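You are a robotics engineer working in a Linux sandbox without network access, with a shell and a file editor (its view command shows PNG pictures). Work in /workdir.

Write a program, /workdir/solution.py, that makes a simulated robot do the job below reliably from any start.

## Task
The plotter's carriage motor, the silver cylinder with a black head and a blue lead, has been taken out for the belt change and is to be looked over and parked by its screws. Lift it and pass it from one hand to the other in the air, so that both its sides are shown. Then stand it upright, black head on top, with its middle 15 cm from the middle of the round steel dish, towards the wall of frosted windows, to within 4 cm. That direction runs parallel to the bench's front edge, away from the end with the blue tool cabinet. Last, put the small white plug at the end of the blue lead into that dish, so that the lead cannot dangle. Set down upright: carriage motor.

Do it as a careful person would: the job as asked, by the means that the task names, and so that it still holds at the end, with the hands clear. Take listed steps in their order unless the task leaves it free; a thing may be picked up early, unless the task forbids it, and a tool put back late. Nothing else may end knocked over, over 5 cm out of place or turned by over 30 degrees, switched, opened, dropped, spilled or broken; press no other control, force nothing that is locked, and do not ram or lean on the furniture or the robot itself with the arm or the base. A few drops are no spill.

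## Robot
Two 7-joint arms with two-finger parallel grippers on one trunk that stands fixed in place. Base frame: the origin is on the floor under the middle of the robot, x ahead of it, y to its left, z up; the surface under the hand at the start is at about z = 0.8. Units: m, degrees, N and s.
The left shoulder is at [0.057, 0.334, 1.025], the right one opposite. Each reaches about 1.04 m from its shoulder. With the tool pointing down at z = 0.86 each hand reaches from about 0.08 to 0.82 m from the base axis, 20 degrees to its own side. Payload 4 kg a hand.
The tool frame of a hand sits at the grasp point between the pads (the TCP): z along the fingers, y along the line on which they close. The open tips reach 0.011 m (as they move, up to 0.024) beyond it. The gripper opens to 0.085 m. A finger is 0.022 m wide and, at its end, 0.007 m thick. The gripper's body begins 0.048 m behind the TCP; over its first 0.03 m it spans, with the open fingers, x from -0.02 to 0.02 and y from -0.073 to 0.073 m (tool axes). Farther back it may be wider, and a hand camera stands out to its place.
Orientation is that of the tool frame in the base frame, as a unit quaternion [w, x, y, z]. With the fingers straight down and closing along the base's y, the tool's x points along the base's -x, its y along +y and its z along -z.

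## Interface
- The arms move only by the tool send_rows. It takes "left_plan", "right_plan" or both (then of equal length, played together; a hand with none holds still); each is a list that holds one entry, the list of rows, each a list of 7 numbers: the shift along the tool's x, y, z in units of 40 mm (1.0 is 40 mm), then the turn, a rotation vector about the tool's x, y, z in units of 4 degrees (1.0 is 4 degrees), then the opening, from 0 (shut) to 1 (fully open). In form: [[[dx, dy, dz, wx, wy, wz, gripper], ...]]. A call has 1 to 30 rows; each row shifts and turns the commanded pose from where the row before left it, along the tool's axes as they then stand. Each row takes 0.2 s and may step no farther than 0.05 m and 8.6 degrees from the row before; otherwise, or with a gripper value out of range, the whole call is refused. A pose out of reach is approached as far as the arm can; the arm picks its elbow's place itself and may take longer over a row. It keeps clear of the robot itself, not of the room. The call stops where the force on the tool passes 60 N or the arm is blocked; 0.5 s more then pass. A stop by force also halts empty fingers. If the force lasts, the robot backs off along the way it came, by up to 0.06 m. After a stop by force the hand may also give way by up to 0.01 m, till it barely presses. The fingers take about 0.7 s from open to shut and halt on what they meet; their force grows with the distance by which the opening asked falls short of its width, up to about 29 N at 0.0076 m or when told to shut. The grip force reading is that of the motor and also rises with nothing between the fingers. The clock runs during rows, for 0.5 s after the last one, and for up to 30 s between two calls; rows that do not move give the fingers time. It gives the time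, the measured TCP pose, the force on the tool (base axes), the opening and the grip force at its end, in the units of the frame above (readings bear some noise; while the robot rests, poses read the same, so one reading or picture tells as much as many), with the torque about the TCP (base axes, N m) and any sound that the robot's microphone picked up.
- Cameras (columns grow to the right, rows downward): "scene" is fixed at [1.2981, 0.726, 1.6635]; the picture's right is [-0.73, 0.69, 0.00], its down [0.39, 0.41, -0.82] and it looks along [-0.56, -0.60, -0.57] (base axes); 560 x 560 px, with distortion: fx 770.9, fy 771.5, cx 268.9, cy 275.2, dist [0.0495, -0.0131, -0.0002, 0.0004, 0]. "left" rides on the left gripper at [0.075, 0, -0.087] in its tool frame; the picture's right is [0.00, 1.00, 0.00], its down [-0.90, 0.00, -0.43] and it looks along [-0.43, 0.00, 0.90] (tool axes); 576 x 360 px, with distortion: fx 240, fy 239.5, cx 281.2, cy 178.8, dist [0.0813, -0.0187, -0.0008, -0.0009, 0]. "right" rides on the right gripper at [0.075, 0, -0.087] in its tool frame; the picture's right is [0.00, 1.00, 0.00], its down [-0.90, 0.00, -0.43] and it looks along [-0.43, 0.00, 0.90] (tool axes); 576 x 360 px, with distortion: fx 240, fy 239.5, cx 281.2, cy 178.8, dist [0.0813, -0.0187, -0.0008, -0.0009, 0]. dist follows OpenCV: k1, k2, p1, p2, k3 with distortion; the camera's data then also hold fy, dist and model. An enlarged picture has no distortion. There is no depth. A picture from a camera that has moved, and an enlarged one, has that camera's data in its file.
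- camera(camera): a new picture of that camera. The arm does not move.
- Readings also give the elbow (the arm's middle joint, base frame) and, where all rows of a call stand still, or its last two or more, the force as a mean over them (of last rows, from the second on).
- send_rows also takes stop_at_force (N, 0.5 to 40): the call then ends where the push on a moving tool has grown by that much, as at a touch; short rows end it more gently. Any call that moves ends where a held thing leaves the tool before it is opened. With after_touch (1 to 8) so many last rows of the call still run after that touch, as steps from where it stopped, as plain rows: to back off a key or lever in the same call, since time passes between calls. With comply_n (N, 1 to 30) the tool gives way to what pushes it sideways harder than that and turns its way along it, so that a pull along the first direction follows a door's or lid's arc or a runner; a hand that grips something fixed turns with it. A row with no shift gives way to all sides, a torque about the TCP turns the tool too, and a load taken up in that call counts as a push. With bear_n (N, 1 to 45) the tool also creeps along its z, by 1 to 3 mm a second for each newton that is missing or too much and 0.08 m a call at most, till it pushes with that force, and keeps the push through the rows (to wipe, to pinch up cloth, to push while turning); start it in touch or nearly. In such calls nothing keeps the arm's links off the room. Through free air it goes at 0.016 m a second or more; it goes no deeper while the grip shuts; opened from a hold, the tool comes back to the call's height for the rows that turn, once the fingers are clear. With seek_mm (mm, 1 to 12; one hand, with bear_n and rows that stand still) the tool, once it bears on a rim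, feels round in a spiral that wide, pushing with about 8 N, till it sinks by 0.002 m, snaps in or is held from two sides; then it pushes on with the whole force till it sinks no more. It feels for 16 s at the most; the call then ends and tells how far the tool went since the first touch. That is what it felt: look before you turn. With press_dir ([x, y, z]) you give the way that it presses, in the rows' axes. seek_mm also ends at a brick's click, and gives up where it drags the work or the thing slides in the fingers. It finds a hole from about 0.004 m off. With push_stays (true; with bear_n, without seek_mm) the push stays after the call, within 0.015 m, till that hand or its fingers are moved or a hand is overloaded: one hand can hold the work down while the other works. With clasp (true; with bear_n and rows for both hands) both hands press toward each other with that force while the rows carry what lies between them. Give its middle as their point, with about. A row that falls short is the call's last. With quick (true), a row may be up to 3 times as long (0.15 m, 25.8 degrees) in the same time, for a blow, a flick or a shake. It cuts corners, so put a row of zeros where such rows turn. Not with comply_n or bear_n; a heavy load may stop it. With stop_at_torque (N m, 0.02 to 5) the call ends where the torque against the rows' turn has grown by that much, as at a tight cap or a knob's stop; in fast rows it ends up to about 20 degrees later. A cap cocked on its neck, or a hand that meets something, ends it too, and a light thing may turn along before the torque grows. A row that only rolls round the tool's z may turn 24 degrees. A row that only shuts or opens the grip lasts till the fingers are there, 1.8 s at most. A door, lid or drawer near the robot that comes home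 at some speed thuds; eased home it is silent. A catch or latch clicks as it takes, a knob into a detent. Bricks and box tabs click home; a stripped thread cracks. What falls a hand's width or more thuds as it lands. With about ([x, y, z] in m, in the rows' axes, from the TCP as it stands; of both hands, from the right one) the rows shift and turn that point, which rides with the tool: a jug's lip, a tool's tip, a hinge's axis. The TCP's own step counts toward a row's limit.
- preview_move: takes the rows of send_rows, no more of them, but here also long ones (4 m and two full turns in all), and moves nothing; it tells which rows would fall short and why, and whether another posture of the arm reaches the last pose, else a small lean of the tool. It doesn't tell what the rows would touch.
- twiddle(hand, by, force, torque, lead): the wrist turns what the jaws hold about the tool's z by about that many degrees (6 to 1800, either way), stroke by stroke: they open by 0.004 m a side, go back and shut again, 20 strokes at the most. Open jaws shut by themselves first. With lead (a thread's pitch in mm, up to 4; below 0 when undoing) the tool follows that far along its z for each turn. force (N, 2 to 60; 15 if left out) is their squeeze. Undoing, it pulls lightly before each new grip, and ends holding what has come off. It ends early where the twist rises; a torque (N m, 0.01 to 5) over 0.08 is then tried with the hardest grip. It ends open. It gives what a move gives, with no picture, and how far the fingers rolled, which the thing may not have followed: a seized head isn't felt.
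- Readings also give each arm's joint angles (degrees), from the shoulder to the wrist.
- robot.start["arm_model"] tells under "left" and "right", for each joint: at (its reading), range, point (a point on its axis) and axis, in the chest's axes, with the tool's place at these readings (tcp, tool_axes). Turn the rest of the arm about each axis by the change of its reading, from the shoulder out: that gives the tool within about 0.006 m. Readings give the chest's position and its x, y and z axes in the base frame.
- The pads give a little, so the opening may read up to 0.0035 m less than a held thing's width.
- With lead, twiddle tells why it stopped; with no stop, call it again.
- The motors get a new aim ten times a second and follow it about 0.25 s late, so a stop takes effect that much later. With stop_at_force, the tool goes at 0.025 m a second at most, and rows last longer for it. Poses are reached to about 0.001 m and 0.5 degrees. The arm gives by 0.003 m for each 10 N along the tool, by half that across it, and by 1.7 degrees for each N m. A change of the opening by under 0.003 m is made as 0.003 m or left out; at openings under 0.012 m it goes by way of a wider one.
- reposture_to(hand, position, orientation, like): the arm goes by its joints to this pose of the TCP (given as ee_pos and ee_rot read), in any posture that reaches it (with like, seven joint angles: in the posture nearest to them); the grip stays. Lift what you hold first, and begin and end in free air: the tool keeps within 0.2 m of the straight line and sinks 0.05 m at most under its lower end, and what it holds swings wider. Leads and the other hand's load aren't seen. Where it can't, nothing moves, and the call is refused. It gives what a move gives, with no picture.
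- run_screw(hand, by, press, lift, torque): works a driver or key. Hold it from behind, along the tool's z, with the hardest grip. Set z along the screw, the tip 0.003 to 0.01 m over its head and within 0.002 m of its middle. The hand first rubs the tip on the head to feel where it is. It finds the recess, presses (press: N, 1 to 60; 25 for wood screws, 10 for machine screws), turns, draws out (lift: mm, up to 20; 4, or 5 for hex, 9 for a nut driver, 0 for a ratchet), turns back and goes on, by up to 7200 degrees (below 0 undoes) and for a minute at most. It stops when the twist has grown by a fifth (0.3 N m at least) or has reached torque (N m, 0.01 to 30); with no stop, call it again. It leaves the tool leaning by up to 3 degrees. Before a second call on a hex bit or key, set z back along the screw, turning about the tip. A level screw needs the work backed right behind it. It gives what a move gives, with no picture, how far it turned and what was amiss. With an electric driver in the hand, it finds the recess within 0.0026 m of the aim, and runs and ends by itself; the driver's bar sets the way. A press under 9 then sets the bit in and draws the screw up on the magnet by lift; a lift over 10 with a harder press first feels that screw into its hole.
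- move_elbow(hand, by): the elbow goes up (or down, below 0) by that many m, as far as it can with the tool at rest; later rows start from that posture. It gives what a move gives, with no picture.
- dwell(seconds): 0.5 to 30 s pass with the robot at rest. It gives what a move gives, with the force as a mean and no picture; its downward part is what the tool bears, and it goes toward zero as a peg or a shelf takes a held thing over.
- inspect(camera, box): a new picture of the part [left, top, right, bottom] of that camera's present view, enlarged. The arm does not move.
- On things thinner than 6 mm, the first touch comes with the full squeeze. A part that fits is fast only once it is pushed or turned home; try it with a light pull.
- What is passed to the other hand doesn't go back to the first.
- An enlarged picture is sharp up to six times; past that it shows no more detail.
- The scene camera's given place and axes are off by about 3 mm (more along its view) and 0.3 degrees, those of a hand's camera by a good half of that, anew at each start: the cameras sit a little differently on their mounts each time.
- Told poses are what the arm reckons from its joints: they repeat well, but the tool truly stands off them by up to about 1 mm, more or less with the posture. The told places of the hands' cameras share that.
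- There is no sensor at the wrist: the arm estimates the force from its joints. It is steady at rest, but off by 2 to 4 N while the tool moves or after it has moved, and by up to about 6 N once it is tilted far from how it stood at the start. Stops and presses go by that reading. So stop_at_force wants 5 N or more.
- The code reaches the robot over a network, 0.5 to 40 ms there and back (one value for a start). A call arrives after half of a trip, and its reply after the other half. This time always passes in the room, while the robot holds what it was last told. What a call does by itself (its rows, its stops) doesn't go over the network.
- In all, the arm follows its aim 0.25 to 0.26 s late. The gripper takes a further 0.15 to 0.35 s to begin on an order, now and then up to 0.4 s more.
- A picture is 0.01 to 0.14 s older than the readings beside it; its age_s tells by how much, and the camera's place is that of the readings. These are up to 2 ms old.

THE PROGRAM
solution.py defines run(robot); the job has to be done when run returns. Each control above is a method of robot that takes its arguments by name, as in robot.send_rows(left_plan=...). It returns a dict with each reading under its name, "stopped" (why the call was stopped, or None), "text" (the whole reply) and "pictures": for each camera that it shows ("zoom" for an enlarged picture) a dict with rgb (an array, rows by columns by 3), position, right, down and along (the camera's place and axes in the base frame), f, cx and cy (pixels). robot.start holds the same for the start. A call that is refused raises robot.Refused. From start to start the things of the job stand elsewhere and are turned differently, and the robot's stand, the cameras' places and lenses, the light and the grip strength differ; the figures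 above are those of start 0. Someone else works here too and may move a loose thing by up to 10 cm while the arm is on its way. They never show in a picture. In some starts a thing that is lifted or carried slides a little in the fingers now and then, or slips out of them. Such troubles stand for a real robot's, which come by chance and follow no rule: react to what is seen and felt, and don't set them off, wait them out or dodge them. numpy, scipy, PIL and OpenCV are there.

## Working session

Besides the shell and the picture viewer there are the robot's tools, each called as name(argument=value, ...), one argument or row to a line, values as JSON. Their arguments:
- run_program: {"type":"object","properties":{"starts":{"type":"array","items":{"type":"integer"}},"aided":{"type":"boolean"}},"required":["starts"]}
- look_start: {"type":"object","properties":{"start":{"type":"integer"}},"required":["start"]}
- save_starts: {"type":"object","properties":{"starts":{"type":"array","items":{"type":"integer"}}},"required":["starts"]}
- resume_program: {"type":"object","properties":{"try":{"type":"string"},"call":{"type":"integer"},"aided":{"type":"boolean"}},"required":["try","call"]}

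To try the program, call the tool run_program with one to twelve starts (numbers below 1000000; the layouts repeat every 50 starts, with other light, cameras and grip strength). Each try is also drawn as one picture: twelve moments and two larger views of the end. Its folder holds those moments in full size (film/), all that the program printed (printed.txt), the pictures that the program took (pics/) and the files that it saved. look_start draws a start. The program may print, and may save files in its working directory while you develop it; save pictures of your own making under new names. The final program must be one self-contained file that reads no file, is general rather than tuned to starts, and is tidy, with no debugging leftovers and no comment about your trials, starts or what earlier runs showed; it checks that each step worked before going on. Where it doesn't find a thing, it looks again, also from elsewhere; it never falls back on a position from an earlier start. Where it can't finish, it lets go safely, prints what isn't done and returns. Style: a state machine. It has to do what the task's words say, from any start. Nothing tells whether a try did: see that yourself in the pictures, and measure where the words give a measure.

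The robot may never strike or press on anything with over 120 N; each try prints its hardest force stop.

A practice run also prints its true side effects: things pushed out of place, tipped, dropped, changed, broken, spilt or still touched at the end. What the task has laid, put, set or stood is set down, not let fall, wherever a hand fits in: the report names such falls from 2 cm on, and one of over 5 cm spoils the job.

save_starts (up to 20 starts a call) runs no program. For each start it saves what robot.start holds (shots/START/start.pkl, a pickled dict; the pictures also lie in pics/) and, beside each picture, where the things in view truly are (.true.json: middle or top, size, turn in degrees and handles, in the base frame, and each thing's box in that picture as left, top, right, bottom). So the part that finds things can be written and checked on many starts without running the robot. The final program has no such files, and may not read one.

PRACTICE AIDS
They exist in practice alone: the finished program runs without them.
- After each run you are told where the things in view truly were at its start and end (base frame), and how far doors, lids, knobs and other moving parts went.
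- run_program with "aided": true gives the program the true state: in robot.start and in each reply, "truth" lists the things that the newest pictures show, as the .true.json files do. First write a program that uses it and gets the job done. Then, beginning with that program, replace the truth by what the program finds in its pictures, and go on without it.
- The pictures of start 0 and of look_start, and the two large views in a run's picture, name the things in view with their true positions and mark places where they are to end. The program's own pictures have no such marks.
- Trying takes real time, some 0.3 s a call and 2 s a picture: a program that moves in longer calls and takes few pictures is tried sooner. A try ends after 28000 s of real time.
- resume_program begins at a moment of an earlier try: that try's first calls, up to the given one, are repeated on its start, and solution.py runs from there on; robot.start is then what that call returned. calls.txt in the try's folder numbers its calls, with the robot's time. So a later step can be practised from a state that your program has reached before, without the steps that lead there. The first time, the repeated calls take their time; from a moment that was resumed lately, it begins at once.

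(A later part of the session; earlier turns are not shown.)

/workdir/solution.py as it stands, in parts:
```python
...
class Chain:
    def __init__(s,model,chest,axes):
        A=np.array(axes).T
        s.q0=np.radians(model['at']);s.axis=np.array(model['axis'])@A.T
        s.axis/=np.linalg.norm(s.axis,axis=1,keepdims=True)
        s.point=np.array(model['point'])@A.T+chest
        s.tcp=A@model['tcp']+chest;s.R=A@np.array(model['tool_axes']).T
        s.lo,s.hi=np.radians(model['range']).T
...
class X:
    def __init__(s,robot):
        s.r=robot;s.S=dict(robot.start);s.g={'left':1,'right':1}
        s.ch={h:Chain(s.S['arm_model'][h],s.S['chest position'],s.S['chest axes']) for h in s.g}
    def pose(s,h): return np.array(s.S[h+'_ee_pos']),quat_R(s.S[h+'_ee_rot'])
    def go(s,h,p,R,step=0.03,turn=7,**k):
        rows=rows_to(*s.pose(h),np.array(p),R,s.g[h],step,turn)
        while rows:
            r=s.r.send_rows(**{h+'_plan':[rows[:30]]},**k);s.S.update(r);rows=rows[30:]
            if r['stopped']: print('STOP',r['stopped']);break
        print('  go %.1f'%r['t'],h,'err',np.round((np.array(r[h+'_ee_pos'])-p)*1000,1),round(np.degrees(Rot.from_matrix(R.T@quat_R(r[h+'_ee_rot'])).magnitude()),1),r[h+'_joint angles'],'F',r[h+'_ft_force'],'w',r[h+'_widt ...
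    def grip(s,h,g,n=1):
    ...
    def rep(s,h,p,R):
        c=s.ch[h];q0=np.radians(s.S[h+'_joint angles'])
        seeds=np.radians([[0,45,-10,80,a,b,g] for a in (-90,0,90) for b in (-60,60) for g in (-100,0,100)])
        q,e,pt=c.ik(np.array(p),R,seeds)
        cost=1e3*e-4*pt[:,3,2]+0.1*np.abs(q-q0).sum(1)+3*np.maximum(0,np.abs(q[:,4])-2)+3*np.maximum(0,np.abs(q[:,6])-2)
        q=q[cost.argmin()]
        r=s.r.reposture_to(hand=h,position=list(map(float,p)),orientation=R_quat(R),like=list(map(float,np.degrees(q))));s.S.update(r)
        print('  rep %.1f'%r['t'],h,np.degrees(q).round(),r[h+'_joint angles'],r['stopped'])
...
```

```bash
mkdir -p /workdir/parts; cd /workdir/parts; cat > 10_geometry.py <<'E'
"""Pass the carriage motor from hand to hand, stand it beside the dish, put its plug in the dish.

Lengths are in metres and angles in degrees. A pose is a 4 x 4 matrix. The motor's own frame has
its origin in the middle of the can's foot, z up the shaft and -x where the lead leaves.
"""
import itertools
from collections import namedtuple

import cv2
import numpy as np
from scipy import ndimage, optimize
from scipy.spatial.transform import Rotation

HANDS = ("left", "right")
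OTHER = {"left": "right", "right": "left"}
SIDE = {"left": 1.0, "right": -1.0}
MM = 0.001

BENCH_Z = 0.8
FULL_OPENING = 0.085
PARKING_DISTANCE = 0.15


# ---------------------------------------------------------------------------------------- poses

def pose(rotation=np.eye(3), position=(0, 0, 0)):
    result = np.eye(4)
    result[:3, :3], result[:3, 3] = rotation, position
    return result


def shift(x=0.0, y=0.0, z=0.0):
    return pose(position=(x, y, z))


def turn(x=0.0, y=0.0, z=0.0):
    return pose(Rotation.from_rotvec([x, y, z], degrees=True).as_matrix())


def aim(azimuth, pitch, camera_up=True):
    """Tool attitude: fingers along the azimuth, pitched down, closing on a level line."""
    return turn(z=azimuth) @ turn(y=90 + pitch) @ turn(z=180 * camera_up)


def inverse(frame):
    return np.linalg.inv(frame)


def carry(frame, points):
    return np.asarray(points) @ frame[:3, :3].T + frame[:3, 3]


def rotation_between(a, b):
    return Rotation.from_matrix(a[:3, :3].T @ b[:3, :3]).as_rotvec(degrees=True)


def apart(a, b):
    """Distance and angle between two poses."""
    return np.linalg.norm(a[:3, 3] - b[:3, 3]), np.linalg.norm(rotation_between(a, b))


def blend(a, b, share):
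    rotation = a[:3, :3] @ turn(*share * rotation_between(a, b))[:3, :3]
    return pose(rotation, a[:3, 3] + share * (b[:3, 3] - a[:3, 3]))


def bearing(vector):
    return np.degrees(np.arctan2(vector[1], vector[0]))


def heading(angle):
    return np.array([np.cos(np.radians(angle)), np.sin(np.radians(angle)), 0.0])


def wrap(angle):
    return (angle + 180) % 360 - 180


def lean(frame):
    return np.degrees(np.arccos(np.clip(frame[2, 2], -1, 1)))


def circle(radius, count=24, centre=(0, 0)):
    angles = np.arange(count) * 2 * np.pi / count
    return np.c_[np.cos(angles), np.sin(angles)] * radius + centre


# --------------------------------------------------------------------------------------- shapes

UNSEEN, BLACK, SILVER, WHITE, MIXED = range(1, 6)


def prism(outline, low, high):
    """Corners of an upright prism that is given in millimetres."""
    return np.array([(x, y, z) for z in (low, high) for x, y in outline]) * MM


CAN_WIDTH, HEAD_WIDTH = 0.048, 0.058
MOTOR_MIDDLE = np.array([0.011, 0.0146, 0.059])
LEAD_EXIT = np.array([-0.024, 0.0, 0.012])
CAN = prism(circle(24), 0, 82)
HEAD_PARTS = [
    (BLACK, prism(circle(27), 82, 105)),
    (BLACK, prism([(-19, 18), (-16, 47), (-10, 54), (1, 54), (10, 51), (17, 44), (24, 26), (22, 16)], 87, 105)),
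    (BLACK, prism([(-24, 10), (-30, 8), (-32.5, -3), (-29, -14), (-22, -15)], 92, 104)),
    (BLACK, prism([(26, 11), (49, 11), (49, 9), (40, 1), (27, -1)], 90, 103)),
    (BLACK, prism([(42, 9), (42, 19), (46, 20), (49, 17), (49, 9)], 90, 105)),
    (BLACK, prism(circle(6, 8, (-8, 45)), 78, 87)),
    (BLACK, prism(circle(3, 6, (-8, 45)), 68, 78)),
    (WHITE, prism([(25, 44), (38, 44), (38, 22), (32, 16), (27, 16)], 102, 104)),
    (WHITE, prism([(38, 44), (54, 53), (54, 34), (38, 28)], 101, 103)),
    (WHITE, prism([(53, 34), (53, 55), (55, 55), (55, 34)], 101, 117)),
    (MIXED, prism([(-8, 49), (-8, 56), (53, 56), (53, 49)], 108, 116)),
    (MIXED, prism(circle(9, 12), 115, 130)),
]


def prism_skin(corners):
    """Points along a prism's outline, at several heights."""
    low, high = np.split(corners, 2)
    outline = np.concatenate([np.linspace(a, b, int(np.linalg.norm(b - a) / 0.006) + 1, endpoint=False)
                              for a, b in zip(low, np.roll(low, -1, axis=0))])
    rise = high[0] - low[0]
    return np.concatenate([outline + share * rise for share in np.linspace(0, 1, 2 + int(rise[2] / 0.012))])


HEAD_SKIN = np.concatenate([prism_skin(corners) for _, corners in HEAD_PARTS])
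MOTOR_SKIN = np.concatenate([HEAD_SKIN, prism_skin(CAN)])


def tip_reach(opening):
    """How far the finger tips stand beyond the TCP; they swing forward as they close."""
    return np.sqrt(0.0575 ** 2 - (opening / 2 - 0.0057) ** 2) - 0.0332


class Gripper:
    """A hand at some opening, as boxes in its tool frame. The first four boxes are the pads."""

    def __init__(self, opening):
        half, tip = opening / 2 / MM, tip_reach(opening) / MM
        finger = [(11, half, half + 8, tip - 21, tip), (11, half, half + 13, tip - 37, tip - 16),
                  (14, half, half + 31, tip - 56, tip - 35), (20, half - 6, half + 14, -60, tip - 39),
                  (14, half, 73, -92, tip - 53)]
        boxes = [(-x, x, *sorted((s * near, s * far)), back, front)
                 for x, near, far, back, front in finger for s in (1, -1)]
        boxes += [(-20, 20, -42, 42, -103, -48), (-38, 38, -38, 38, -150, -103), (-44, 44, -44, 44, -350, -150),
                  (-56, -35, -20, 20, -118, -82), (66, 98, -13, 13, -113, -83), (35, 70, -5, 5, -125, -103),
                  (35, 82, -45, 45, -172, -145)]
        limits = np.array(boxes, np.float32).reshape(-1, 3, 2) * MM
        self.centres, self.halves = limits.mean(2), np.ptp(limits, axis=2) / 2
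        self.corners = [np.array(list(itertools.product(*box))) for box in limits]
        self.skin = np.concatenate([self._edges(box) for box in limits])

    @staticmethod
    def _edges(box):
        ticks = [np.linspace(low, high, 2 + int((high - low) / 0.009)) for low, high in box]
        points = np.array(list(itertools.product(*ticks)))
        return points[np.isclose(points[..., None], box).any(2).sum(1) >= 2]

    def clearance(self, points, backing=(0.0,), first_box=0):
        """Least distance to points in the tool frame, with the hand drawn back by each amount."""
        points = np.concatenate([points + (0, 0, back) for back in backing]).astype(np.float32)
        points = points[(np.abs(points[:, :2]) < 0.13).all(1) & (points[:, 2] < 0.06)]
        beyond = np.abs(points[:, None] - self.centres[first_box:]) - self.halves[first_box:]
        distance = np.linalg.norm(np.maximum(beyond, 0), axis=2) + np.minimum(beyond.max(2), 0)
        return float(distance.min(initial=0.03))


OPEN_HAND, CAN_HAND, HEAD_HAND = Gripper(FULL_OPENING), Gripper(CAN_WIDTH), Gripper(HEAD_WIDTH)
WAY_IN = (0.0, 0.015, 0.035, 0.06, 0.09)

E
cat > 20_robot.py <<'E'

# ---------------------------------------------------------------------------------------- robot

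class Chain:
    """Kinematics of one arm, for many postures at once."""

    REST = np.radians([0, 45, -15, 80, 0, 0, 0])
    PULL = np.array([0, 0, 0.02, 0, 0.006, 0.006, 0.006]) ** 2
    SEEDS = np.radians([[0, 45, -15, 80, roll, bend, 0] for roll in (-60, 60) for bend in (-60, 60)])

    def __init__(self, model, chest):
        self.zero = np.radians(model["at"])
        self.axes = np.array(model["axis"]) @ chest[:3, :3].T
        self.axes /= np.linalg.norm(self.axes, axis=1, keepdims=True)
        self.pivots = carry(chest, model["point"])
        self.tool = chest @ pose(np.array(model["tool_axes"]).T, model["tcp"])
        self.low, self.high = np.radians(model["range"]).T
        self.shoulder = self.pivots[1]

    def forward(self, joints):
        """Tool poses, joint axes and joint positions."""
        frame = np.tile(np.eye(4), (len(joints), 1, 1))
        axes, pivots = [], []
        for axis, pivot, angle in zip(self.axes, self.pivots, (joints - self.zero).T):
            axes.append(frame[:, :3, :3] @ axis)
            pivots.append(frame[:, :3, :3] @ pivot + frame[:, :3, 3])
            frame[:, :3, :3] = frame[:, :3, :3] @ Rotation.from_rotvec(np.outer(angle, axis)).as_matrix()
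            frame[:, :3, 3] = pivots[-1] - frame[:, :3, :3] @ pivot
        return frame @ self.tool, np.stack(axes, 1), np.stack(pivots, 1)

    def track(self, goals, joints, rounds=12):
        """Postures near the given ones that reach the goals, and their strain (infinite if none does)."""
        for _ in range(rounds):
            tools, axes, pivots = self.forward(joints)
            twist = Rotation.from_matrix(goals[:, :3, :3] @ tools[:, :3, :3].transpose(0, 2, 1)).as_rotvec()
            error = np.c_[goals[:, :3, 3] - tools[:, :3, 3], 0.25 * twist]
            slopes = np.concatenate([np.cross(axes, tools[:, None, :3, 3] - pivots), 0.25 * axes], 2)
            stiffness = slopes @ slopes.transpose(0, 2, 1) + np.diag(self.PULL + 4e-4)
            drive = slopes @ error[..., None] + (self.PULL * (self.REST - joints))[..., None]
            step = np.linalg.solve(stiffness, drive)[..., 0]
            step /= np.maximum(1, np.abs(step).max(1, keepdims=True) / 0.5)
            joints = np.clip(joints + step, self.low + 0.05, self.high - 0.05)
        room = np.minimum(joints - self.low, self.high - joints)
        strain = (np.maximum(0, 1 - room / 0.45) ** 2).sum(1) + np.maximum(0, 1.25 - pivots[:, 3, 2]) * 4
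        return joints, np.where(np.linalg.norm(error, axis=1) < 0.003, strain, np.inf)

    def solve(self, goals):
        """The least strained posture for each goal, and that strain."""
        goals, count = np.asarray(goals), len(self.SEEDS)
        joints, strain = self.track(np.repeat(goals, count, 0), np.tile(self.SEEDS, (len(goals), 1)), 30)
        best = strain.reshape(-1, count).argmin(1) + count * np.arange(len(goals))
        return joints[best], strain[best]

    def follow(self, paths, joints):
        """The worst strain along each path of poses, all of equal length."""
        worst = np.zeros(len(paths))
        for goals in np.asarray(paths).transpose(1, 0, 2, 3):
            joints, strain = self.track(goals, joints)
            worst = np.maximum(worst, strain)
        return worst


class Rig:
    """The robot, with its latest readings."""

    ROW_TIME, ROW_SHIFT, ROW_TURN, MOST_ROWS = 0.2, 0.04, 4.0, 30

    def __init__(self, robot):
        self.robot, self.readings = robot, dict(robot.start)
        chest = pose(np.array(self.readings["chest axes"]).T, self.readings["chest position"])
        self.chains = {hand: Chain(self.readings["arm_model"][hand], chest) for hand in HANDS}
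        self.openings = {hand: 1.0 for hand in HANDS}

    def call(self, control, **arguments):
        reply = getattr(self.robot, control)(**arguments)
        self.readings.update(reply)
        return reply

    def tool(self, hand):
        rotation = Rotation.from_quat(np.roll(self.readings[hand + "_ee_rot"], -1))
        return pose(rotation.as_matrix(), self.readings[hand + "_ee_pos"])

    def joints(self, hand):
        return np.radians(self.readings[hand + "_joint angles"])

    def width(self, hand):
        return self.readings[hand + "_width"]

    def force(self, hand):
        return np.array(self.readings[hand + "_ft_force"])

    def _rows(self, hand, poses):
        rows = []
        for here, there in zip(poses, poses[1:]):
            step = (inverse(here) @ there)[:3, 3] / self.ROW_SHIFT
            rows.append([*step.tolist(), *(rotation_between(here, there) / self.ROW_TURN).tolist(),
                         self.openings[hand]])
        return rows

    def move_both(self, goals, speed=0.15, **options):
        """Move hands straight to their goals, easing in and out. Returns why it stopped early, or None."""
        starts = {hand: self.tool(hand) for hand in goals}
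        distance, angle = np.max([apart(starts[hand], goals[hand]) for hand in goals], axis=0)
        count = int(np.ceil(max(distance / speed, angle / min(36, 300 * speed)) / self.ROW_TIME)) + 2
        pace = np.minimum(3, np.minimum(np.arange(1, count + 1), np.arange(count, 0, -1)))
        shares = np.r_[0, np.cumsum(pace)] / pace.sum()
        plans = {hand: self._rows(hand, [blend(starts[hand], goals[hand], share) for share in shares])
                 for hand in goals}
        for first in range(0, count, self.MOST_ROWS):
            part = {hand + "_plan": [rows[first:first + self.MOST_ROWS]] for hand, rows in plans.items()}
            stopped = self.call("send_rows", **part, **options)["stopped"]
            if stopped:
                return stopped
        return None

    def move(self, hand, goal, speed=0.15, **options):
        return self.move_both({hand: goal}, speed, **options)

    def reposture(self, hand, goal, joints):
        """Go to a pose in free air by way of the joints. Returns whether the arm got there."""
        orientation = np.roll(Rotation.from_matrix(goal[:3, :3]).as_quat(), 1)
        try:
            self.call("reposture_to", hand=hand, position=goal[:3, 3].tolist(),
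                      orientation=orientation.tolist(), like=np.degrees(joints).tolist())
        except self.robot.Refused:
            return False
        return self.at(hand, goal)

    def at(self, hand, goal, distance=0.01, angle=4.0):
        off_by, turned_by = apart(self.tool(hand), goal)
        return off_by < distance and turned_by < angle

    def grip(self, hand, *widths):
        """Drive the fingers to each of these widths in turn. Returns the width that is read then."""
        shares = [float(np.clip(width / FULL_OPENING, 0, 1)) for width in widths]
        self.call("send_rows", **{hand + "_plan": [[[0, 0, 0, 0, 0, 0, share] for share in shares]]})
        self.openings[hand] = shares[-1]
        return self.width(hand)

E
cd ..; cat > dev/exp2.py <<'E'

def truth_motor(t):
    m=t['carriage motor'];return m
def run(robot):
    rig=Rig(robot)
    def tr(tag,hand=None,cam='scene'):
        r=rig.call('camera',camera=cam);t={x['name']:x for x in r['truth']}
        m=t.get('carriage motor');p=t.get('motor lead plug');d=t.get('steel parts dish')
        s='%s t=%.1f'%(tag,rig.readings['t'])
        if m: s+=' M %s %s %s'%(m['centre'],m['yaw'],m['tilt'])
        if m and hand: s+=' inhand %s w %.4f g %.0f Fz %.1f'%(np.round(carry(inverse(rig.tool(hand)),m['centre'])*1000),rig.width(hand),rig.readings[hand+'_gripper_force'],rig.force(hand)[2])
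        if p: s+=' P %s'%p['centre']
        if d: s+=' D %s'%d['centre'][:2]
        print(s);return t
    def M_of(t):
        m=t['carriage motor'];return shift(*m['centre'])@turn(z=m['yaw'])@shift(*-MOTOR_MIDDLE)
    t=tr('start');M=M_of(t);dish=t['steel parts dish']['centre']
    def G(al): return shift(z=0.040)@aim(al+180,17)@shift(z=-0.006)
    best=None
    for hand in HANDS:
        als=list(range(180,365,10))
        q,s=rig.chains[hand].solve([M@G(a) for a in als])
        for a,qq,ss in zip(als,q,s):
            az=bearing((M@G(a))[:3,2]);c=ss+abs(az+SIDE[hand]*25)/60
            if best is None or c<best[0]: best=(c,hand,a,qq,az)
    c,hand,a,q,az=best;print(hand,a,az,c,np.degrees(q).round())
    o=OTHER[hand]
    rig.move(o,shift(0.40,SIDE[o]*0.40,1.15)@aim(0,90,False))
    hi=shift(z=0.2)@M@G(a)@shift(z=-0.13)
    print(rig.reposture(hand,hi,rig.chains[hand].track(hi[None],q[None],20)[0][0]),rig.readings[hand+'_joint angles'])
    for up,back in ((0.08,0.15),(0.0,0.13),(0,0.09),(0,0.05),(0,0)):
        for k in range(2):
            rig.move(hand,shift(z=up)@M@G(a)@shift(z=-back),0.1)
            t=tr('back %.2f'%back,hand,hand);M2=M_of(t);d,an=apart(M,M2);M=M2
            if d<0.01: break
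            print('MOVED',d,an);rig.move(hand,shift(z=0.03)@rig.tool(hand)@shift(z=-0.08),0.1);a=a-wrap(bearing(M2[:3,0])-bearing(M_of(t)[:3,0]));rig.move(hand,shift(z=0.03)@M@G(a)@shift(z=-0.13),0.1)
    rig.grip(hand,0);tr('shut',hand,hand)
    T=rig.tool(hand);goal=np.array([dish[0]+0.05,dish[1]+0.18,0.84])
    H=pose((aim(-SIDE[hand]*50,17))[:3,:3],goal)
    way=[shift(z=0.04)@T,shift(z=0.1)@T,shift(z=0.1)@blend(T,H,0.5),shift(z=0.1)@H,shift(z=0.15)@H,shift(z=0.08)@H,shift(0.05,0.05,0.08)@H,shift(z=0.08)@H,shift(0.05,0.0,0.12)@H,shift(z=0.08)@H,shift(z=0.02)@H]
    for W in way:
        st=rig.move(hand,W,0.06)
        if st: print('STOP',st)
        tr('carry',hand,hand)
        if rig.width(hand)<0.03: break
    tr('end',hand)
    if rig.width(hand)>0.03:
        print(rig.move(hand,shift(z=-0.02)@H,0.025,stop_at_force=5)); tr('down',hand,hand)
        rig.grip(hand,0.05,0.05,0.05,0.06,0.07,0.085);tr('open',hand,hand)
        rig.move(hand,rig.tool(hand)@shift(z=-0.12),0.1)
    tr('fin')
E
cat parts/10* parts/20* dev/exp2.py > solution.py; python3 -c "import solution"
```

```text
(no output)
```

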